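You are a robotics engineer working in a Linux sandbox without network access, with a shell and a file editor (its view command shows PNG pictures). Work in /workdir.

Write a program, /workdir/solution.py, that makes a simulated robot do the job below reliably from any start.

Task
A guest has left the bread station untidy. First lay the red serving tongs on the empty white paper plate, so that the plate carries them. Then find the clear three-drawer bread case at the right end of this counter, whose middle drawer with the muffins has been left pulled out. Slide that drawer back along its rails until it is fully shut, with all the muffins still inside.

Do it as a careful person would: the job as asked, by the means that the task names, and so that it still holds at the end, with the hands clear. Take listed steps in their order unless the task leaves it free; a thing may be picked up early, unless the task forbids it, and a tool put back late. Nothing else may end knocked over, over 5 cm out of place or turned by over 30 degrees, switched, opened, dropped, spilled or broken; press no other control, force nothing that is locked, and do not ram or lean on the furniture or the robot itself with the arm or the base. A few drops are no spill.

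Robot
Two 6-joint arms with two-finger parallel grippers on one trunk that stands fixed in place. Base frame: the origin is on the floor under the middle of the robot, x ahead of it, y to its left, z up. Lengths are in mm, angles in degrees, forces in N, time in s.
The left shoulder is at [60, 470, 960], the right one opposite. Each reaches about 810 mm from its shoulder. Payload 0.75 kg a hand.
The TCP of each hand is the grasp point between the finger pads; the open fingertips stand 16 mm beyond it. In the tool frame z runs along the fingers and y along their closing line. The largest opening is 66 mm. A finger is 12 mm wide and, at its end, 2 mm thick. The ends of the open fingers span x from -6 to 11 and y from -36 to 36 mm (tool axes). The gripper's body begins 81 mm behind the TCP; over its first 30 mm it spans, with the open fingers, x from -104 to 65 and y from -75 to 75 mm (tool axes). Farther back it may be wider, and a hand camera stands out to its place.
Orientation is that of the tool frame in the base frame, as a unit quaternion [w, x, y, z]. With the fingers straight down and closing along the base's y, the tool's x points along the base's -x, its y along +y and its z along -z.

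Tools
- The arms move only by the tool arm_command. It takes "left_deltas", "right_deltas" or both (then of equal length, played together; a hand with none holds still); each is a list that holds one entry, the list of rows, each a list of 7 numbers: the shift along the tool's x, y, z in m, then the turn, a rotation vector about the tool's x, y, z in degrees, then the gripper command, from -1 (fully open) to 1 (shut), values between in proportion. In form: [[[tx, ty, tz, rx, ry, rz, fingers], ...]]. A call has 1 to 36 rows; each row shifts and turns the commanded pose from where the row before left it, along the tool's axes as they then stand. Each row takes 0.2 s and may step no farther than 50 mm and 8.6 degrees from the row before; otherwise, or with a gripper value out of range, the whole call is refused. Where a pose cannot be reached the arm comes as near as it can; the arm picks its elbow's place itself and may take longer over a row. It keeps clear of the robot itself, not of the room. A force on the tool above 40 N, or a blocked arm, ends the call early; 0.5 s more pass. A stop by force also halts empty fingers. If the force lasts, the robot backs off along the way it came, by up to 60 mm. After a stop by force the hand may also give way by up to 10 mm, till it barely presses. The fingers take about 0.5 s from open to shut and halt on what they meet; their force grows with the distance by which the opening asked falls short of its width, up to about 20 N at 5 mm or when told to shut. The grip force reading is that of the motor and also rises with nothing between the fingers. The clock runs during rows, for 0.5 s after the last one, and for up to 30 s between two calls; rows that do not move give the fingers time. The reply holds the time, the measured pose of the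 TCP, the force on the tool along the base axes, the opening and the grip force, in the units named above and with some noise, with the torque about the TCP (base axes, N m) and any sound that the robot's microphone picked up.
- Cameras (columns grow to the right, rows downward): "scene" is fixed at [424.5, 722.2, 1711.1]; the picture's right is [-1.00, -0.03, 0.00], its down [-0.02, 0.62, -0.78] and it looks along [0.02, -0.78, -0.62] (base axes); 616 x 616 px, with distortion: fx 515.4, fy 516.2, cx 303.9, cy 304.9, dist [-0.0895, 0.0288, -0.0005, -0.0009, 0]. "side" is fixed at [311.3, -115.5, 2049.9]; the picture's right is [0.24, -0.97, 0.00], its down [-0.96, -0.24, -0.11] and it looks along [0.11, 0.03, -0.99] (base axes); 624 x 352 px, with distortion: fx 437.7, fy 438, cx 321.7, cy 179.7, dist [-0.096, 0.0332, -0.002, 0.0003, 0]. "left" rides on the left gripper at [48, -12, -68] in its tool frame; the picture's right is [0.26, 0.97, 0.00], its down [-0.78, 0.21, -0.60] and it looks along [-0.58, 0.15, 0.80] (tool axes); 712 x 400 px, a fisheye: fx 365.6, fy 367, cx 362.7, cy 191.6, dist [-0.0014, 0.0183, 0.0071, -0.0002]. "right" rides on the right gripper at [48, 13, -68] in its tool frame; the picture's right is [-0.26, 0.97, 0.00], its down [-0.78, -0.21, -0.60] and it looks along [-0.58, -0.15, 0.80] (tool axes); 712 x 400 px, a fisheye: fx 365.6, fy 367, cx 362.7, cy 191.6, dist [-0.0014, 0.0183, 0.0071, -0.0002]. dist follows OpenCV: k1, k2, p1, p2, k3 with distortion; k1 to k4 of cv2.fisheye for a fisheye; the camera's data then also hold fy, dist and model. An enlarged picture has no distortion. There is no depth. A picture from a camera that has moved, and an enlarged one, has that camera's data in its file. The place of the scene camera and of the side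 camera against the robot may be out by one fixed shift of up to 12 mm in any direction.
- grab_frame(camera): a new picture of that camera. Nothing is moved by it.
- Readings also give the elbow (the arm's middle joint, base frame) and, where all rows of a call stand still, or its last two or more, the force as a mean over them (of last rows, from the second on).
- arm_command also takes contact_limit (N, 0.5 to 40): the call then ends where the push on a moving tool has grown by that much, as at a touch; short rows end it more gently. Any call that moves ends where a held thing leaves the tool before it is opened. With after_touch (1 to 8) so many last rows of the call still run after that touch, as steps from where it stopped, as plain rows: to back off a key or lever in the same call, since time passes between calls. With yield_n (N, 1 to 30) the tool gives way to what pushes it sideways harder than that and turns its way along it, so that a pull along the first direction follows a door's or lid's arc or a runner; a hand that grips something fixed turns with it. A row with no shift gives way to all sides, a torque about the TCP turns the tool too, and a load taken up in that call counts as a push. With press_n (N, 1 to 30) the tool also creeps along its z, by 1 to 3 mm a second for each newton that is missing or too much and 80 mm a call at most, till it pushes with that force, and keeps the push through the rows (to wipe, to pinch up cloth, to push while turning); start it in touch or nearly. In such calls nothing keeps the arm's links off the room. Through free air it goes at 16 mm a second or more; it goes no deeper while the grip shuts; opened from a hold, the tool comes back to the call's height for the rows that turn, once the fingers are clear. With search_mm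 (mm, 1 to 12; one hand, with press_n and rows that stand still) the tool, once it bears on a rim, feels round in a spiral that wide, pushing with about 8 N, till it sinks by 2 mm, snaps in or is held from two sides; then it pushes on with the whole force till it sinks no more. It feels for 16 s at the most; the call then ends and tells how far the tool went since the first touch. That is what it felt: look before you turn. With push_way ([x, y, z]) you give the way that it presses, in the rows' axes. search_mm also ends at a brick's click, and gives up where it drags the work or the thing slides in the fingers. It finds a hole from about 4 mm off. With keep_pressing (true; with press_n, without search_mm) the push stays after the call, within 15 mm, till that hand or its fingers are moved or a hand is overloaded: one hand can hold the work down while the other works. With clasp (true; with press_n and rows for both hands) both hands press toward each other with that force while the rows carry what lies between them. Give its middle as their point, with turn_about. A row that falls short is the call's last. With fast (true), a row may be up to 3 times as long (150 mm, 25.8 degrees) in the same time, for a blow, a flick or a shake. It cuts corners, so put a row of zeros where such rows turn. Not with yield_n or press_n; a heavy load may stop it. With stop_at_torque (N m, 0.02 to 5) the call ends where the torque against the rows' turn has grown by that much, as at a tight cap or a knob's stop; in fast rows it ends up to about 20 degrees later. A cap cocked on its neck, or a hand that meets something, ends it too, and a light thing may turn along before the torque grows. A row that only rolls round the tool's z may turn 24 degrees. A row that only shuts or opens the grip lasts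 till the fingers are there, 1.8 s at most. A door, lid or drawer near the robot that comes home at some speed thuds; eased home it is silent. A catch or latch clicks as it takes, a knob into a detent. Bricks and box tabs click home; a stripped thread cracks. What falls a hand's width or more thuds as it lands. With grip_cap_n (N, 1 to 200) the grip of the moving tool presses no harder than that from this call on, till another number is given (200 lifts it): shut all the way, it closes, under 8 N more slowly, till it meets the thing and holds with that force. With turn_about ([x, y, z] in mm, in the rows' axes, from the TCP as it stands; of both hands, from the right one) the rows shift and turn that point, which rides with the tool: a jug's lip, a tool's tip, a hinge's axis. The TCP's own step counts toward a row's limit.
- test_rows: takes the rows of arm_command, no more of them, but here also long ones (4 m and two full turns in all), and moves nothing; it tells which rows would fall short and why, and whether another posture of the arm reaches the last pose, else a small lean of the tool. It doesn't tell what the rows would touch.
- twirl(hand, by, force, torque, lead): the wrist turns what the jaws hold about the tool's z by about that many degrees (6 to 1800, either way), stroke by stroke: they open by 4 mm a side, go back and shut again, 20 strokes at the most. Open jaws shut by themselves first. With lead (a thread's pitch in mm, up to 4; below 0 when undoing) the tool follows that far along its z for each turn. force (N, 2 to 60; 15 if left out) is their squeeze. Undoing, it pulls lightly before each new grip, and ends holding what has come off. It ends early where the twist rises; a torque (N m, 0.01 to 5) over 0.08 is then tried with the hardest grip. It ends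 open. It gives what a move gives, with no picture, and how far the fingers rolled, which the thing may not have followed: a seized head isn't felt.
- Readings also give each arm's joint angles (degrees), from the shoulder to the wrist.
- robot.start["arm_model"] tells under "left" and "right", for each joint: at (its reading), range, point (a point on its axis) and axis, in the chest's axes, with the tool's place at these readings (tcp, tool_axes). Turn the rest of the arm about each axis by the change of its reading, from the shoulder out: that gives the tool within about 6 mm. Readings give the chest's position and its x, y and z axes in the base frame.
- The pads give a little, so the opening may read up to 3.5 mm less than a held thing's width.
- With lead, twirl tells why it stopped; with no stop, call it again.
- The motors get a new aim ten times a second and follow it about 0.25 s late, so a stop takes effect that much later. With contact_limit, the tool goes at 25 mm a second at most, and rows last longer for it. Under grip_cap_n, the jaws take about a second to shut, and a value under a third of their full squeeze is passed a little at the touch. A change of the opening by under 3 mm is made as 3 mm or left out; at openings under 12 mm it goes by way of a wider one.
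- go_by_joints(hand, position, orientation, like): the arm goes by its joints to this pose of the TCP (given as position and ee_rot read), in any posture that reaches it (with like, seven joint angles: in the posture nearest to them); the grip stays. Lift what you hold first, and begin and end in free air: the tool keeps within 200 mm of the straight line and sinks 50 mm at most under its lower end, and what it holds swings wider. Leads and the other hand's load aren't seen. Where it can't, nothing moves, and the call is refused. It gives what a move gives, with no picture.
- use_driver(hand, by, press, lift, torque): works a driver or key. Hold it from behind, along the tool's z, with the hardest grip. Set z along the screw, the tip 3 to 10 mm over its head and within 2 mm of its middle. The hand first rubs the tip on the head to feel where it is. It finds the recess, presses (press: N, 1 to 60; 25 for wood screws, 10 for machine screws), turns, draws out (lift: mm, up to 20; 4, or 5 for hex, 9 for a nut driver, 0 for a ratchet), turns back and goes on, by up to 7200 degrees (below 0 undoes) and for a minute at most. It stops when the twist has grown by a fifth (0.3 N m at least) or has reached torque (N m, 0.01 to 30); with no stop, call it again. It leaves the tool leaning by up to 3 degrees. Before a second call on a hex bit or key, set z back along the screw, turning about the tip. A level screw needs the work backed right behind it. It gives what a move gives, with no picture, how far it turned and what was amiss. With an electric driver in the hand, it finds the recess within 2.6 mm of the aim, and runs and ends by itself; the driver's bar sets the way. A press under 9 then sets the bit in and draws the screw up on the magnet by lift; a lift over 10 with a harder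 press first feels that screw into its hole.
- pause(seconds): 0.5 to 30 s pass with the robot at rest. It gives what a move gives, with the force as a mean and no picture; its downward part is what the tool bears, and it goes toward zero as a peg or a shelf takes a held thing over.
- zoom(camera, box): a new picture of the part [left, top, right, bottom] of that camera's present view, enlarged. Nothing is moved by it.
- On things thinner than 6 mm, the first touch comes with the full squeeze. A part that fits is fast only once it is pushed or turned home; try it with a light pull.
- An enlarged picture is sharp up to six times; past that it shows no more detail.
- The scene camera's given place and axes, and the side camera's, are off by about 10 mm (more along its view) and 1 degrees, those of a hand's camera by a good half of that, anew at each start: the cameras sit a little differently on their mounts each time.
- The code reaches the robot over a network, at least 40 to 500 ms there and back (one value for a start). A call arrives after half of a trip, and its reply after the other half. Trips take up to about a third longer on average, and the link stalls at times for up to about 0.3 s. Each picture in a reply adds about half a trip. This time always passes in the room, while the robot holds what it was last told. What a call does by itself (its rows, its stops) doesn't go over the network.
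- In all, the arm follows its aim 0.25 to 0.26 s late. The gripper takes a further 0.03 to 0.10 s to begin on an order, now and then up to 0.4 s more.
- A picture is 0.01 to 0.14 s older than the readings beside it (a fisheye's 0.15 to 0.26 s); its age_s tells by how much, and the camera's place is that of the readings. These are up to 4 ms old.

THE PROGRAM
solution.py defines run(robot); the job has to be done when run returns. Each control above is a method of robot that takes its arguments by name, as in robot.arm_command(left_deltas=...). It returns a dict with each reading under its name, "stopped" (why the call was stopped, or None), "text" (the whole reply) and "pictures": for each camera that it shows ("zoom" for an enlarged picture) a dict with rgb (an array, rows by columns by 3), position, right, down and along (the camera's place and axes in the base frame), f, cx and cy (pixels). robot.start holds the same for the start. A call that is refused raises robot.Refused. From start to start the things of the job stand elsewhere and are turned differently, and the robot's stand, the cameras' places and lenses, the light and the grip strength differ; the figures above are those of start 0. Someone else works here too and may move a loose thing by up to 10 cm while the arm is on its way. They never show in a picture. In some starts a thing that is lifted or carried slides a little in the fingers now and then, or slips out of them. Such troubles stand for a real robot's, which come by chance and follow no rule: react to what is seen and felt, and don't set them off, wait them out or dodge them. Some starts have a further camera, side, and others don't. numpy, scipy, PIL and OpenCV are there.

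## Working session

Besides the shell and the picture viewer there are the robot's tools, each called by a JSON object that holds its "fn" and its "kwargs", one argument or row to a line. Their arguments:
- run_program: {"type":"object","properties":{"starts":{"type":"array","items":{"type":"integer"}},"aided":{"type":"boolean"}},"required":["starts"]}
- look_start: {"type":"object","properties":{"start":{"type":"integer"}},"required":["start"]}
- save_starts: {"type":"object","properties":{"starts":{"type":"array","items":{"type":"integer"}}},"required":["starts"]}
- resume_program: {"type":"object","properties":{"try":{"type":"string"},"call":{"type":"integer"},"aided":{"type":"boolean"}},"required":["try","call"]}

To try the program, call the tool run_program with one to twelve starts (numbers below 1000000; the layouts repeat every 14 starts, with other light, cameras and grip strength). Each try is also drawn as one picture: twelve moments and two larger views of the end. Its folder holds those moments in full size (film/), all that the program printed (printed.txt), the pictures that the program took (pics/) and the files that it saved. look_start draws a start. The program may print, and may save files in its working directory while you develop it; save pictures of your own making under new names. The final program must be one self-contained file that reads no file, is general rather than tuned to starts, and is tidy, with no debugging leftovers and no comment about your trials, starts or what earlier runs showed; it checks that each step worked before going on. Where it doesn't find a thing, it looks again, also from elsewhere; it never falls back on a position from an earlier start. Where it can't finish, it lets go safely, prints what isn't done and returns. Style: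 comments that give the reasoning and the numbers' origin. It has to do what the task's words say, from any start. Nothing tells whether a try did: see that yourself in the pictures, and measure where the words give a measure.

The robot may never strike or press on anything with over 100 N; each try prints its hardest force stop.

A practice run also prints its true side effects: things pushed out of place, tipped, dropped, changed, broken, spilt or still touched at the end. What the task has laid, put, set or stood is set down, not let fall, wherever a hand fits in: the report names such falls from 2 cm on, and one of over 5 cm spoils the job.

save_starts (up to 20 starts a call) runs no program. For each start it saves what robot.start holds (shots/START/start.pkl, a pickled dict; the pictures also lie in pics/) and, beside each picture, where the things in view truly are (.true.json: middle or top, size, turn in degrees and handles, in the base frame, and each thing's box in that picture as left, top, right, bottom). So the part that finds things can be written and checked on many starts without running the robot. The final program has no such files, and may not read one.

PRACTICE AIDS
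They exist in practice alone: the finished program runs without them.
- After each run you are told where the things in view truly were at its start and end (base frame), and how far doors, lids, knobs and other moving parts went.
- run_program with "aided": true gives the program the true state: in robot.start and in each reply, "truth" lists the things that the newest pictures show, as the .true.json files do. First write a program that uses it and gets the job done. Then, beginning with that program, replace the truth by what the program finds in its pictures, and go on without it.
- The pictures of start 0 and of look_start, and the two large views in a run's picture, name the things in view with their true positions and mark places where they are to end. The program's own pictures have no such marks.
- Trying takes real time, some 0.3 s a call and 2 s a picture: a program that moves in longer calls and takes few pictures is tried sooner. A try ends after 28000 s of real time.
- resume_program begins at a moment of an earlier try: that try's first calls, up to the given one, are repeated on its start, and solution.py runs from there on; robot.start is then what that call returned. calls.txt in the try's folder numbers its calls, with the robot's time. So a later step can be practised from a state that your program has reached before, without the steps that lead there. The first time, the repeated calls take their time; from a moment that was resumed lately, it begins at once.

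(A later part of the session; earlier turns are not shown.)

{"fn": "run_program", "kwargs": {
  "starts": [5012,5013,5014,5015,5016,5017,5018,5019,5020,5021,5022,5023],
  "aided": false
}}

```text
start 5012: the program ran to its end; ended at 218 s after 97 calls; force stops 0; side effects: none; picture: runs/042_start5012/film.png
truly, at the start (base frame, mm): roll tongs middle [520.0, 246.0, 880.0], turned -165.0 degrees; paper plate middle [516.0, -1.0, 873.0], turned -91.0 degrees; muffin drawer middle [600.0, -353.0, 1096.0], slid to 150.0 (shut 0.0, open 230.0); muffin middle [548.0, -491.0, 1104.0], turned -13.0 degrees; muffin middle [551.0, -397.0, 1104.0], turned 11.0 degrees; muffin middle [552.0, -306.0, 1104.0], turned 176.0 degrees; muffin middle [636.0, -492.0, 1104.0], turned -116.0 degrees; muffin middle [639.0, -399.0, 1104.0], turned 85.0 degrees; muffin middle [553.0, -215.0, 1104.0], turned 133.0 degrees; muffin middle [640.0, -309.0, 1104.0], turned 72.0 degrees; bagel middle [708.0, -474.0, 1273.0]; muffin middle [641.0, -216.0, 1104.0], turned 47.0 degrees; muffin middle [726.0, -493.0, 1104.0], turned -87.0 degrees; muffin middle [727.0, -401.0, 1104.0], turned 95.0 degrees; bagel middle [709.0, -356.0, 1273.0]
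truly, at the end (base frame, mm): roll tongs middle [509.0, 53.0, 891.0], turned 104.0 degrees; paper plate middle [504.0, -4.0, 873.0], turned -87.0 degrees; muffin drawer middle [750.0, -356.0, 1096.0], slid to -0.0 (shut 0.0, open 230.0)
truly, parts that move: muffin drawer slides from 0 (shut) to 230 (open) mm: 150 at the start, -0 to 150 on the way, -0 at the end; bagel toaster cancel button slides from 0 (shut) to 2 (open) mm: -0 at the start, -0 to -0 on the way, -0 at the end; bagel toaster browning dial turns from 0 (shut) to 250 (open) degrees: 100 at the start, 100 to 100 on the way, 100 at the end; bagel toaster lever slides from 0 (shut) to 76 (open) mm: -0 at the start, -0 to -0 on the way, -0 at the end; bread toaster browning dial turns from 0 (shut) to 250 (open) degrees: 100 at the start, 100 to 100 on the way, 100 at the end; bread toaster lever slides from 0 (shut) to 76 (open) mm: -0 at the start, -0 to -0 on the way, -0 at the end; bagel drawer slides from 0 (shut) to 230 (open) mm: -0 at the start, -0 to -0 on the way, -0 at the end
Done: the tongs lie on the plate and the drawer is shut.

start 5013: the program ran to its end; ended at 214 s after 114 calls; force stops 0; side effects: none; picture: runs/042_start5013/film.png
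truly, at the start (base frame, mm): roll tongs middle [520.0, 225.0, 880.0], turned 24.0 degrees; paper plate middle [498.0, 19.0, 873.0], turned -86.0 degrees; muffin drawer middle [609.0, -325.0, 1096.0], slid to 150.0 (shut 0.0, open 230.0); muffin middle [569.0, -467.0, 1104.0], turned -9.0 degrees; muffin middle [564.0, -373.0, 1104.0], turned 16.0 degrees; muffin middle [557.0, -282.0, 1104.0], turned -180.0 degrees; muffin middle [657.0, -461.0, 1104.0], turned -111.0 degrees; muffin middle [652.0, -368.0, 1104.0], turned 90.0 degrees; muffin middle [552.0, -191.0, 1104.0], turned 137.0 degrees; muffin middle [646.0, -278.0, 1104.0], turned 76.0 degrees; bread toaster browning dial middle [658.0, 529.0, 903.0], turned to 100.0 degrees (shut 0.0, open 250.0); bagel middle [727.0, -437.0, 1273.0]; muffin middle [640.0, -185.0, 1104.0], turned 51.0 degrees; muffin middle [746.0, -455.0, 1104.0], turned -82.0 degrees
truly, at the end (base frame, mm): roll tongs middle [522.0, 5.0, 897.0], turned -71.0 degrees; paper plate middle [502.0, 20.0, 873.0], turned -83.0 degrees; muffin drawer middle [759.0, -316.0, 1096.0], slid to -0.0 (shut 0.0, open 230.0)
truly, parts that move: muffin drawer slides from 0 (shut) to 230 (open) mm: 150 at the start, -0 to 150 on the way, -0 at the end; bread toaster browning dial turns from 0 (shut) to 250 (open) degrees: 100 at the start, 100 to 100 on the way, 100 at the end; bagel toaster browning dial turns from 0 (shut) to 250 (open) degrees: 100 at the start, 100 to 100 on the way, 100 at the end; bagel toaster cancel button slides from 0 (shut) to 2 (open) mm: -0 at the start, -0 to -0 on the way, -0 at the end; bagel toaster lever slides from 0 (shut) to 76 (open) mm: -0 at the start, -0 to -0 on the way, -0 at the end; bread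 toaster lever slides from 0 (shut) to 76 (open) mm: -0 at the start, -0 to -0 on the way, -0 at the end; bread toaster cancel button slides from 0 (shut) to 2 (open) mm: -0 at the start, -0 to -0 on the way, -0 at the end; bagel drawer slides from 0 (shut) to 230 (open) mm: -0 at the start, -0 to -0 on the way, -0 at the end
Done: the tongs lie on the plate and the drawer is shut.

start 5014: the program ran to its end; ended at 234 s after 123 calls; force stops 0; side effects: none; picture: runs/042_start5014/film.png
truly, at the start (base frame, mm): roll tongs middle [591.0, 187.0, 880.0], turned 174.0 degrees; paper plate middle [564.0, 3.0, 873.0], turned -91.0 degrees; muffin drawer middle [648.0, -348.0, 1096.0], slid to 150.0 (shut 0.0, open 230.0); muffin middle [597.0, -487.0, 1104.0], turned -13.0 degrees; muffin middle [600.0, -393.0, 1104.0], turned 11.0 degrees; muffin middle [600.0, -301.0, 1104.0], turned 176.0 degrees; muffin middle [685.0, -488.0, 1104.0], turned -116.0 degrees; muffin middle [687.0, -395.0, 1104.0], turned 85.0 degrees; muffin middle [601.0, -210.0, 1104.0], turned 133.0 degrees; muffin middle [688.0, -304.0, 1104.0], turned 72.0 degrees
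truly, at the end (base frame, mm): roll tongs middle [550.0, 11.0, 897.0], turned 121.0 degrees; paper plate middle [567.0, 4.0, 873.0], turned -92.0 degrees; muffin drawer middle [798.0, -351.0, 1096.0], slid to -0.0 (shut 0.0, open 230.0)
truly, parts that move: muffin drawer slides from 0 (shut) to 230 (open) mm: 150 at the start, -0 to 150 on the way, -0 at the end; bagel toaster cancel button slides from 0 (shut) to 2 (open) mm: -0 at the start, -0 to -0 on the way, -0 at the end; bagel toaster browning dial turns from 0 (shut) to 250 (open) degrees: 100 at the start, 100 to 100 on the way, 100 at the end; bagel toaster lever slides from 0 (shut) to 76 (open) mm: -0 at the start, -0 to -0 on the way, -0 at the end; bread toaster browning dial turns from 0 (shut) to 250 (open) degrees: 100 at the start, 100 to 100 on the way, 100 at the end; bread toaster lever slides from 0 (shut) to 76 (open) mm: -0 at the start, -0 to -0 on the way, -0 at the end; bread toaster cancel button slides from 0 (shut) to 2 (open) mm: -0 at the start, -0 to -0 on the way, -0 at the end; bagel drawer slides from 0 (shut) to 230 (open) mm: -0 at the start, -0 to -0 on the way, -0 at the end
Trying again: the hand camera doesn't show the tongs.
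Done: the tongs lie on the plate and the drawer is shut.

start 5015: the program ran to its end; ended at 223 s after 107 calls; force stops 0; side effects: none; picture: runs/042_start5015/film.png
truly, at the start (base frame, mm): roll tongs middle [453.0, 281.0, 878.0], turned -36.0 degrees; paper plate middle [460.0, -46.0, 873.0], turned -90.0 degrees; muffin drawer middle [549.0, -396.0, 1096.0], slid to 150.0 (shut 0.0, open 230.0); muffin middle [501.0, -441.0, 1104.0], turned 12.0 degrees; muffin middle [499.0, -535.0, 1104.0], turned -12.0 degrees; muffin middle [500.0, -350.0, 1104.0], turned 176.0 degrees; muffin middle [589.0, -442.0, 1104.0], turned 86.0 degrees; muffin middle [500.0, -259.0, 1104.0], turned 134.0 degrees; muffin middle [587.0, -535.0, 1104.0], turned -115.0 degrees; muffin middle [588.0, -352.0, 1104.0], turned 73.0 degrees; muffin middle [588.0, -259.0, 1104.0], turned 48.0 degrees; bagel middle [659.0, -516.0, 1273.0]; muffin middle [676.0, -443.0, 1104.0], turned 96.0 degrees; bagel middle [658.0, -398.0, 1273.0]; muffin middle [676.0, -534.0, 1104.0], turned -86.0 degrees; muffin middle [677.0, -350.0, 1104.0], turned 97.0 degrees
truly, at the end (base frame, mm): roll tongs middle [475.0, -51.0, 894.0], turned -71.0 degrees; paper plate middle [463.0, -46.0, 873.0], turned -89.0 degrees; muffin drawer middle [699.0, -397.0, 1096.0], slid to -0.0 (shut 0.0, open 230.0)
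truly, parts that move: muffin drawer slides from 0 (shut) to 230 (open) mm: 150 at the start, -0 to 150 on the way, -0 at the end; bread toaster browning dial turns from 0 (shut) to 250 (open) degrees: 100 at the start, 100 to 100 on the way, 100 at the end; bagel toaster cancel button slides from 0 (shut) to 2 (open) mm: -0 at the start, -0 to -0 on the way, -0 at the end; bread toaster cancel button slides from 0 (shut) to 2 (open) mm: -0 at the start, -0 to -0 on the way, -0 at the end; bagel toaster browning dial turns from 0 (shut) to 250 (open) degrees: 100 at the start, 100 to 100 on the way, 100 at the end; bread toaster lever slides from 0 (shut) to 76 (open) mm: -0 at the start, -0 to -0 on the way, -0 at the end; bagel toaster lever slides from 0 (shut) to 76 (open) mm: -0 at the start, -0 to -0 on the way, -0 at the end; bagel drawer slides from 0 (shut) to 230 (open) mm: -0 at the start, -0 to -0 on the way, -0 at the end
Done: the tongs lie on the plate and the drawer is shut.

start 5016: the program ran to its end; ended at 197 s after 107 calls; force stops 0; side effects: none; picture: runs/042_start5016/film.png
truly, at the start (base frame, mm): roll tongs middle [506.0, 266.0, 880.0], turned -108.0 degrees; paper plate middle [481.0, -13.0, 873.0], turned -92.0 degrees; muffin drawer middle [557.0, -367.0, 1096.0], slid to 150.0 (shut 0.0, open 230.0); muffin middle [502.0, -504.0, 1104.0], turned -14.0 degrees; muffin middle [507.0, -410.0, 1104.0], turned 10.0 degrees; muffin middle [509.0, -319.0, 1104.0], turned 174.0 degrees; muffin middle [590.0, -507.0, 1104.0], turned -117.0 degrees; muffin middle [594.0, -414.0, 1104.0], turned 84.0 degrees; muffin middle [513.0, -228.0, 1104.0], turned 131.0 degrees; muffin middle [597.0, -324.0, 1104.0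], turned 71.0 degrees; bagel middle [662.0, -490.0, 1273.0]; muffin middle [679.0, -509.0, 1104.0], turned -88.0 degrees; muffin middle [601.0, -231.0, 1104.0], turned 46.0 degrees; muffin middle [682.0, -418.0, 1104.0], turned 94.0 degrees; bagel middle [665.0, -372.0, 1273.0]; muffin middle [687.0, -326.0, 1104.0], turned 95.0 degrees
truly, at the end (base frame, mm): roll tongs middle [503.0, -28.0, 897.0], turned -78.0 degrees; paper plate middle [486.0, -15.0, 873.0], turned -89.0 degrees; muffin drawer middle [707.0, -373.0, 1096.0], slid to -0.0 (shut 0.0, open 230.0)
truly, parts that move: muffin drawer slides from 0 (shut) to 230 (open) mm: 150 at the start, -0 to 150 on the way, -0 at the end; bread toaster browning dial turns from 0 (shut) to 250 (open) degrees: 100 at the start, 100 to 100 on the way, 100 at the end; bagel toaster cancel button slides from 0 (shut) to 2 (open) mm: -0 at the start, -0 to -0 on the way, -0 at the end; bagel toaster browning dial turns from 0 (shut) to 250 (open) degrees: 100 at the start, 100 to 100 on the way, 100 at the end; bread toaster lever slides from 0 (shut) to 76 (open) mm: -0 at the start, -0 to -0 on the way, -0 at the end; bagel toaster lever slides from 0 (shut) to 76 (open) mm: -0 at the start, -0 to -0 on the way, -0 at the end; bagel drawer slides from 0 (shut) to 230 (open) mm: -0 at the start, -0 to -0 on the way, -0 at the end
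Done: the tongs lie on the plate and the drawer is shut.

start 5017: the program ran to its end; ended at 185 s after 106 calls; force stops 0; side effects: none; picture: runs/042_start5017/film.png
truly, at the start (base frame, mm): roll tongs middle [487.0, 247.0, 880.0], turned 64.0 degrees; paper plate middle [522.0, -40.0, 873.0], turned -87.0 degrees; muffin drawer middle [628.0, -386.0, 1096.0], slid to 150.0 (shut 0.0, open 230.0); muffin middle [582.0, -433.0, 1104.0], turned 15.0 degrees; muffin middle [585.0, -527.0, 1104.0], turned -10.0 degrees; muffin middle [577.0, -342.0, 1104.0], turned 179.0 degrees; muffin middle [573.0, -251.0, 1104.0], turned 136.0 degrees; muffin middle [670.0, -430.0, 1104.0], turned 89.0 degrees; muffin middle [673.0, -523.0, 1104.0], turned -112.0 degrees; muffin middle [665.0, -339.0, 1104.0], turned 75.0 degrees; muffin middle [661.0, -246.0, 1104.0], turned 50.0 degrees
truly, at the end (base frame, mm): roll tongs middle [490.0, -17.0, 892.0], turned 121.0 degrees; paper plate middle [521.0, -41.0, 873.0], turned -87.0 degrees; muffin drawer middle [778.0, -379.0, 1096.0], slid to -0.0 (shut 0.0, open 230.0)
truly, parts that move: muffin drawer slides from 0 (shut) to 230 (open) mm: 150 at the start, -0 to 150 on the way, -0 at the end; bagel toaster cancel button slides from 0 (shut) to 2 (open) mm: -0 at the start, -0 to -0 on the way, -0 at the end; bread toaster browning dial turns from 0 (shut) to 250 (open) degrees: 100 at the start, 100 to 100 on the way, 100 at the end; bagel toaster browning dial turns from 0 (shut) to 250 (open) degrees: 100 at the start, 100 to 100 on the way, 100 at the end; bagel toaster lever slides from 0 (shut) to 76 (open) mm: -0 at the start, -0 to -0 on the way, -0 at the end; bread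 toaster lever slides from 0 (shut) to 76 (open) mm: -0 at the start, -0 to -0 on the way, -0 at the end; bagel drawer slides from 0 (shut) to 230 (open) mm: -0 at the start, -0 to -0 on the way, -0 at the end
Done: the tongs lie on the plate and the drawer is shut.

start 5018: the program ran to its end; ended at 187 s after 114 calls; force stops 0; side effects: none; picture: runs/042_start5018/film.png
truly, at the start (base frame, mm): roll tongs middle [505.0, 322.0, 880.0], turned 40.0 degrees; paper plate middle [490.0, 22.0, 873.0], turned -84.0 degrees; muffin drawer middle [616.0, -317.0, 1096.0], slid to 150.0 (shut 0.0, open 230.0); muffin middle [582.0, -460.0, 1104.0], turned -6.0 degrees; muffin middle [573.0, -367.0, 1104.0], turned 18.0 degrees; muffin middle [562.0, -276.0, 1104.0], turned -177.0 degrees; muffin middle [669.0, -451.0, 1104.0], turned -109.0 degrees; muffin middle [660.0, -358.0, 1104.0], turned 92.0 degrees; muffin middle [553.0, -186.0, 1104.0], turned 140.0 degrees; muffin middle [650.0, -268.0, 1104.0], turned 79.0 degrees; bread toaster browning dial middle [628.0, 539.0, 903.0], turned to 100.0 degrees (shut 0.0, open 250.0)
truly, at the end (base frame, mm): roll tongs middle [507.0, 8.0, 894.0], turned -89.0 degrees; paper plate middle [498.0, 19.0, 873.0], turned -77.0 degrees; muffin drawer middle [765.0, -301.0, 1096.0], slid to -0.0 (shut 0.0, open 230.0)
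truly, parts that move: muffin drawer slides from 0 (shut) to 230 (open) mm: 150 at the start, -0 to 150 on the way, -0 at the end; bread toaster browning dial turns from 0 (shut) to 250 (open) degrees: 100 at the start, 100 to 100 on the way, 100 at the end; bagel toaster cancel button slides from 0 (shut) to 2 (open) mm: -0 at the start, -0 to -0 on the way, -0 at the end; bagel toaster browning dial turns from 0 (shut) to 250 (open) degrees: 100 at the start, 100 to 100 on the way, 100 at the end; bagel toaster lever slides from 0 (shut) to 76 (open) mm: -0 at the start, -0 to -0 on the way, -0 at the end; bread toaster lever slides from 0 (shut) to 76 (open) mm: -0 at the start, -0 to -0 on the way, -0 at the end; bread toaster cancel button slides from 0 (shut) to 2 (open) mm: -0 at the start, -0 to -0 on the way, -0 at the end; bagel drawer slides from 0 (shut) to 230 (open) mm: -0 at the start, -0 to -0 on the way, -0 at the end
Done: the tongs lie on the plate and the drawer is shut.

start 5019: the program ran to its end; ended at 225 s after 118 calls; force stops 0; side effects: none; picture: runs/042_start5019/film.png
truly, at the start (base frame, mm): roll tongs middle [512.0, -4.0, 880.0], turned 174.0 degrees; paper plate middle [492.0, -200.0, 873.0], turned -95.0 degrees; muffin drawer middle [553.0, -556.0, 1096.0], slid to 150.0 (shut 0.0, open 230.0); muffin middle [508.0, -506.0, 1104.0], turned 172.0 degrees; muffin middle [515.0, -415.0, 1104.0], turned 129.0 degrees; muffin middle [501.0, -597.0, 1104.0], turned 8.0 degrees; muffin middle [493.0, -691.0, 1104.0], turned -17.0 degrees; muffin middle [595.0, -515.0, 1104.0], turned 68.0 degrees; muffin middle [603.0, -422.0, 1104.0], turned 43.0 degrees; muffin middle [589.0, -605.0, 1104.0],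 turned 82.0 degrees; muffin middle [580.0, -698.0, 1104.0], turned -119.0 degrees; muffin middle [685.0, -520.0, 1104.0], turned 92.0 degrees; bagel middle [661.0, -566.0, 1273.0]; bagel middle [674.0, -445.0, 1273.0]; muffin middle [691.0, -429.0, 1104.0], turned 156.0 degrees; muffin middle [676.0, -613.0, 1104.0], turned 92.0 degrees
truly, at the end (base frame, mm): roll tongs middle [489.0, -221.0, 894.0], turned -148.0 degrees; paper plate middle [491.0, -200.0, 873.0], turned -96.0 degrees; muffin drawer middle [702.0, -568.0, 1096.0], slid to -0.0 (shut 0.0, open 230.0)
truly, parts that move: muffin drawer slides from 0 (shut) to 230 (open) mm: 150 at the start, -0 to 150 on the way, -0 at the end; bagel toaster browning dial turns from 0 (shut) to 250 (open) degrees: 100 at the start, 100 to 100 on the way, 100 at the end; bagel toaster lever slides from 0 (shut) to 76 (open) mm: -0 at the start, -0 to -0 on the way, -0 at the end; bread toaster browning dial turns from 0 (shut) to 250 (open) degrees: 100 at the start, 100 to 100 on the way, 100 at the end; bagel toaster cancel button slides from 0 (shut) to 2 (open) mm: -0 at the start, -0 to -0 on the way, -0 at the end; bread toaster cancel button slides from 0 (shut) to 2 (open) mm: -0 at the start, -0 to -0 on the way, -0 at the end; bread cupboard door turns from 0 (shut) to 100 (open) degrees: 0 at the start, 0 to 0 on the way, 0 at the end; bagel drawer slides from 0 (shut) to 230 (open) mm: -0 at the start, -0 to -0 on the way, -0 at the end
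Done: the tongs lie on the plate and the drawer is shut.

start 5020: the program ran to its end; ended at 244 s after 120 calls; force stops 0; side effects: none; picture: runs/042_start5020/film.png
truly, at the start (base frame, mm): roll tongs middle [502.0, 188.0, 880.0], turned 153.0 degrees; paper plate middle [488.0, -26.0, 873.0], turned -90.0 degrees; muffin drawer middle [576.0, -376.0, 1096.0], slid to 150.0 (shut 0.0, open 230.0); muffin middle [526.0, -515.0, 1104.0], turned -13.0 degrees; muffin middle [528.0, -421.0, 1104.0], turned 12.0 degrees; muffin middle [527.0, -330.0, 1104.0], turned 176.0 degrees; muffin middle [614.0, -516.0, 1104.0], turned -115.0 degrees; muffin middle [615.0, -422.0, 1104.0], turned 86.0 degrees; muffin middle [528.0, -239.0, 1104.0], turned 133.0 degrees; muffin middle [615.0, -332.0, 1104.0], turned 72.0 degrees; muffin middle [616.0, -239.0, 1104.0], turned 47.0 degrees; bagel middle [685.0, -496.0, 1273.0]; muffin middle [703.0, -515.0, 1104.0], turned -86.0 degrees; muffin middle [703.0, -424.0, 1104.0], turned 96.0 degrees; bagel middle [685.0, -378.0, 1273.0]; muffin middle [705.0, -331.0, 1104.0], turned 97.0 degrees
truly, at the end (base frame, mm): roll tongs middle [462.0, -16.0, 894.0], turned 97.0 degrees; paper plate middle [484.0, -24.0, 873.0], turned -87.0 degrees; muffin drawer middle [726.0, -378.0, 1096.0], slid to -0.0 (shut 0.0, open 230.0)
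truly, parts that move: muffin drawer slides from 0 (shut) to 230 (open) mm: 150 at the start, -0 to 150 on the way, -0 at the end; bagel toaster cancel button slides from 0 (shut) to 2 (open) mm: -0 at the start, -0 to -0 on the way, -0 at the end; bagel toaster browning dial turns from 0 (shut) to 250 (open) degrees: 100 at the start, 100 to 100 on the way, 100 at the end; bagel toaster lever slides from 0 (shut) to 76 (open) mm: -0 at the start, -0 to -0 on the way, -0 at the end; bread toaster browning dial turns from 0 (shut) to 250 (open) degrees: 100 at the start, 100 to 100 on the way, 100 at the end; bread toaster cancel button slides from 0 (shut) to 2 (open) mm: -0 at the start, -0 to -0 on the way, -0 at the end; bread toaster lever slides from 0 (shut) to 76 (open) mm: -0 at the start, -0 to -0 on the way, -0 at the end; bagel drawer slides from 0 (shut) to 230 (open) mm: -0 at the start, -0 to -0 on the way, -0 at the end
Done: the tongs lie on the plate and the drawer is shut.

start 5021: the program ran to its end; ended at 187 s after 112 calls; force stops 0; side effects: none; picture: runs/042_start5021/film.png
truly, at the start (base frame, mm): roll tongs middle [493.0, 308.0, 880.0], turned -38.0 degrees; paper plate middle [482.0, 29.0, 873.0], turned -90.0 degrees; muffin drawer middle [570.0, -322.0, 1096.0], slid to 150.0 (shut 0.0, open 230.0); muffin middle [520.0, -460.0, 1104.0], turned -13.0 degrees; muffin middle [522.0, -366.0, 1104.0], turned 12.0 degrees; muffin middle [521.0, -275.0, 1104.0], turned 176.0 degrees; muffin middle [608.0, -461.0, 1104.0], turned -115.0 degrees; muffin middle [609.0, -368.0, 1104.0], turned 86.0 degrees; muffin middle [522.0, -184.0, 1104.0], turned 133.0 degrees; muffin middle [609.0, -277.0, 1104.0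], turned 73.0 degrees; bagel middle [680.0, -441.0, 1273.0]; muffin middle [697.0, -460.0, 1104.0], turned -86.0 degrees; muffin middle [697.0, -369.0, 1104.0], turned 96.0 degrees; bagel middle [679.0, -324.0, 1273.0]; muffin middle [610.0, -184.0, 1104.0], turned 47.0 degrees; muffin middle [698.0, -276.0, 1104.0], turned 97.0 degrees
truly, at the end (base frame, mm): roll tongs middle [498.0, 18.0, 894.0], turned -81.0 degrees; paper plate middle [480.0, 28.0, 873.0], turned -90.0 degrees; muffin drawer middle [720.0, -323.0, 1096.0], slid to -0.0 (shut 0.0, open 230.0)
truly, parts that move: muffin drawer slides from 0 (shut) to 230 (open) mm: 150 at the start, -0 to 150 on the way, -0 at the end; bagel toaster cancel button slides from 0 (shut) to 2 (open) mm: -0 at the start, -0 to -0 on the way, -0 at the end; bagel toaster browning dial turns from 0 (shut) to 250 (open) degrees: 100 at the start, 100 to 100 on the way, 100 at the end; bread toaster browning dial turns from 0 (shut) to 250 (open) degrees: 100 at the start, 100 to 100 on the way, 100 at the end; bread toaster cancel button slides from 0 (shut) to 2 (open) mm: -0 at the start, -0 to -0 on the way, -0 at the end; bagel toaster lever slides from 0 (shut) to 76 (open) mm: -0 at the start, -0 to -0 on the way, -0 at the end; bread toaster lever slides from 0 (shut) to 76 (open) mm: -0 at the start, -0 to -0 on the way, -0 at the end; bagel drawer slides from 0 (shut) to 230 (open) mm: -0 at the start, -0 to -0 on the way, -0 at the end
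Done: the tongs lie on the plate and the drawer is shut.

start 5022: the program ran to its end; ended at 197 s after 107 calls; force stops 0; side effects: none; picture: runs/042_start5022/film.png
truly, at the start (base frame, mm): roll tongs middle [503.0, 183.0, 880.0], turned 132.0 degrees; paper plate middle [491.0, -73.0, 873.0], turned -96.0 degrees; muffin drawer middle [546.0, -430.0, 1096.0], slid to 150.0 (shut 0.0, open 230.0); muffin middle [494.0, -470.0, 1104.0], turned 6.0 degrees; muffin middle [483.0, -563.0, 1104.0], turned -18.0 degrees; muffin middle [502.0, -379.0, 1104.0], turned 171.0 degrees; muffin middle [511.0, -289.0, 1104.0], turned 128.0 degrees; muffin middle [581.0, -480.0, 1104.0], turned 81.0 degrees; muffin middle [571.0, -572.0, 1104.0], turned -120.0 degrees; muffin middle [590.0, -389.0, 1104.0], turned 67.0 degrees; muffin middle [599.0, -297.0, 1104.0], turned 42.0 degrees; muffin middle [669.0, -489.0, 1104.0], turned 91.0 degrees; bagel middle [644.0, -560.0, 1273.0]; bagel middle [654.0, -442.0, 1273.0]; muffin middle [660.0, -580.0, 1104.0], turned -91.0 degrees; muffin middle [678.0, -397.0, 1104.0], turned 91.0 degrees
truly, at the end (base frame, mm): roll tongs middle [473.0, -57.0, 897.0], turned 110.0 degrees; paper plate middle [492.0, -72.0, 873.0], turned -96.0 degrees; muffin drawer middle [695.0, -445.0, 1096.0], slid to -0.0 (shut 0.0, open 230.0)
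truly, parts that move: muffin drawer slides from 0 (shut) to 230 (open) mm: 150 at the start, -0 to 150 on the way, -0 at the end; bagel toaster cancel button slides from 0 (shut) to 2 (open) mm: -0 at the start, -0 to -0 on the way, -0 at the end; bread toaster browning dial turns from 0 (shut) to 250 (open) degrees: 100 at the start, 100 to 100 on the way, 100 at the end; bagel toaster browning dial turns from 0 (shut) to 250 (open) degrees: 100 at the start, 100 to 100 on the way, 100 at the end; bagel toaster lever slides from 0 (shut) to 76 (open) mm: -0 at the start, -0 to -0 on the way, -0 at the end; bread toaster lever slides from 0 (shut) to 76 (open) mm: -0 at the start, -0 to -0 on the way, -0 at the end; bread toaster cancel button slides from 0 (shut) to 2 (open) mm: -0 at the start, -0 to -0 on the way, -0 at the end; bagel drawer slides from 0 (shut) to 230 (open) mm: -0 at the start, -0 to -0 on the way, -0 at the end
Done: the tongs lie on the plate and the drawer is shut.

start 5023: the program ran to its end; ended at 240 s after 118 calls; force stops 0; side effects: none; picture: runs/042_start5023/film.png
truly, at the start (base frame, mm): roll tongs middle [450.0, 283.0, 880.0], turned 57.0 degrees; paper plate middle [473.0, 38.0, 873.0], turned -86.0 degrees; muffin drawer middle [585.0, -306.0, 1096.0], slid to 150.0 (shut 0.0, open 230.0); muffin middle [544.0, -447.0, 1104.0], turned -9.0 degrees; muffin middle [540.0, -353.0, 1104.0], turned 16.0 degrees; muffin middle [532.0, -263.0, 1104.0], turned -180.0 degrees; muffin middle [632.0, -442.0, 1104.0], turned -111.0 degrees; muffin middle [627.0, -349.0, 1104.0], turned 90.0 degrees; muffin middle [527.0, -172.0, 1104.0], turned 137.0 degrees; muffin middle [621.0, -258.0, 1104.0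], turned 76.0 degrees; bagel middle [702.0, -417.0, 1273.0]; muffin middle [721.0, -435.0, 1104.0], turned -82.0 degrees; bread toaster browning dial middle [632.0, 549.0, 903.0], turned to 100.0 degrees (shut 0.0, open 250.0); muffin middle [715.0, -344.0, 1104.0], turned 100.0 degrees; muffin middle [615.0, -166.0, 1104.0], turned 51.0 degrees; bagel middle [693.0, -300.0, 1273.0]
truly, at the end (base frame, mm): roll tongs middle [427.0, 62.0, 890.0], turned 127.0 degrees; paper plate middle [474.0, 36.0, 873.0], turned -86.0 degrees; muffin drawer middle [734.0, -296.0, 1096.0], slid to -0.0 (shut 0.0, open 230.0)
truly, parts that move: muffin drawer slides from 0 (shut) to 230 (open) mm: 150 at the start, -0 to 150 on the way, -0 at the end; bread toaster browning dial turns from 0 (shut) to 250 (open) degrees: 100 at the start, 100 to 100 on the way, 100 at the end; bagel toaster browning dial turns from 0 (shut) to 250 (open) degrees: 100 at the start, 100 to 100 on the way, 100 at the end; bagel toaster lever slides from 0 (shut) to 76 (open) mm: -0 at the start, -0 to -0 on the way, -0 at the end; bread toaster lever slides from 0 (shut) to 76 (open) mm: -0 at the start, -0 to -0 on the way, -0 at the end; bagel toaster cancel button slides from 0 (shut) to 2 (open) mm: -0 at the start, -0 to -0 on the way, -0 at the end; bagel drawer slides from 0 (shut) to 230 (open) mm: -0 at the start, -0 to -0 on the way, -0 at the end
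Done: the tongs lie on the plate and the drawer is shut.
```

```bash
cd /workdir && cp solution.py solution_042.py && cat t23.py && python3 t23.py runs/042 v43.png; ls runs/042_start5012 runs/042_start5012/film; ls runs/042_start5012/pics | tail -20; cat t21.py
```

```text
import sys,glob,json,cv2,numpy as np
tiles=[]
for d in sorted(glob.glob(sys.argv[1]+'_start*')):
    f=sorted(glob.glob(d+'/pics/*_scene.png'))[-1]
    im=cv2.imread(f)
    b,g,r=[im[...,i].astype(int) for i in range(3)]
    m=((r-g>70)&(abs(g-b)<18)).astype(np.uint8)
    m=cv2.GaussianBlur(m.astype(np.float32),(0,0),20); y,x=np.unravel_index(m.argmax(),m.shape)
    x0=int(np.clip(x-190,0,im.shape[1]-300)); y0=int(np.clip(y-250,0,im.shape[0]-320))
    t=cv2.resize(im[y0:y0+320,x0:x0+300],None,fx=1.3,fy=1.3,interpolation=cv2.INTER_CUBIC)
    cv2.putText(t,d.split('start')[1],(300,25),0,0.7,(255,255,255),2); tiles.append(t)
n=5 if len(tiles)==10 else 4
while len(tiles)%n: tiles.append(0*tiles[0])
cv2.imwrite(sys.argv[2],np.vstack([np.hstack(tiles[i:i+n]) for i in range(0,len(tiles),n)]))
runs/042_start5012:
calls.txt
film
film.png
pics
printed.txt
solution.py

runs/042_start5012/film:
00_0s.png
01_13s.png
02_16s.png
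03_46s.png
04_63s.png
05_80s.png
06_102s.png
07_122s.png
08_138s.png
09_165s.png
10_208s.png
11_218s.png
014_scene.json
014_scene.png
017_left.json
017_left.png
019_left.json
019_left.png
030_left.json
030_left.png
032_scene.json
032_scene.png
047_scene.json
047_scene.png
074_scene.json
074_scene.png
075_scene.json
075_scene.png
119_scene.json
119_scene.png
120_scene.json
120_scene.png
import re,glob,sys
import numpy as np
for f in sorted(glob.glob(sys.argv[1]+'*/trace.txt')):
    L=open(f).read().splitlines(); ev=[]; last=None; grip=False; lastP=None; Ts=None
    for l in L:
        if l.startswith('@@ bottom'): grip=True
        if l.startswith('@@ opened'): grip=False; last=None
        m=re.search(r'T\[(\S+), (\S+), (\d+)\] y(\S+) t(\d+) f(\d+)',l)
        if m:
            t=np.array(list(map(int,m.groups()))); Ts=t
            if last is not None and not grip and np.hypot(*(t-last)[:2])>15: ev.append('Tmoved%s'%(t-last)[[0,1,3]])
            last=t
        m=re.search(r'P\[(\S+), (\S+), (\d+)\]',l)
        if m:
            p=np.array(list(map(int,m.groups())))
            if lastP is not None and np.hypot(*(p-lastP)[:2])>6: ev.append('Pmoved%s'%(p-lastP))
            lastP=p
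        if l.startswith('!! Try'): ev.append(l[17:60])
    g=lambda k,i:[l.split()[i] for l in L if l.startswith('## '+k)]
    ties=[re.search(r'\((\S+) (\S+)',l) for l in L if l.startswith('## tie')]
    print(f.split('/')[1][4:],'hands',''.join(g('hand',2)),'min',min(g('hand',3),default=''),'ties',' '.join(m.group(1)[1:] if m else '-' for m in ties),'off',[int(float(x)) for x in g('tongs',-1)],'gap',g('pushed',2),g('pushed',3),'' if Ts is None else 'z%d t%d f%d'%(Ts[2],Ts[4],Ts[5]),'thud' if 'thud' in ''.join(L) else '',' '.join(ev))
```

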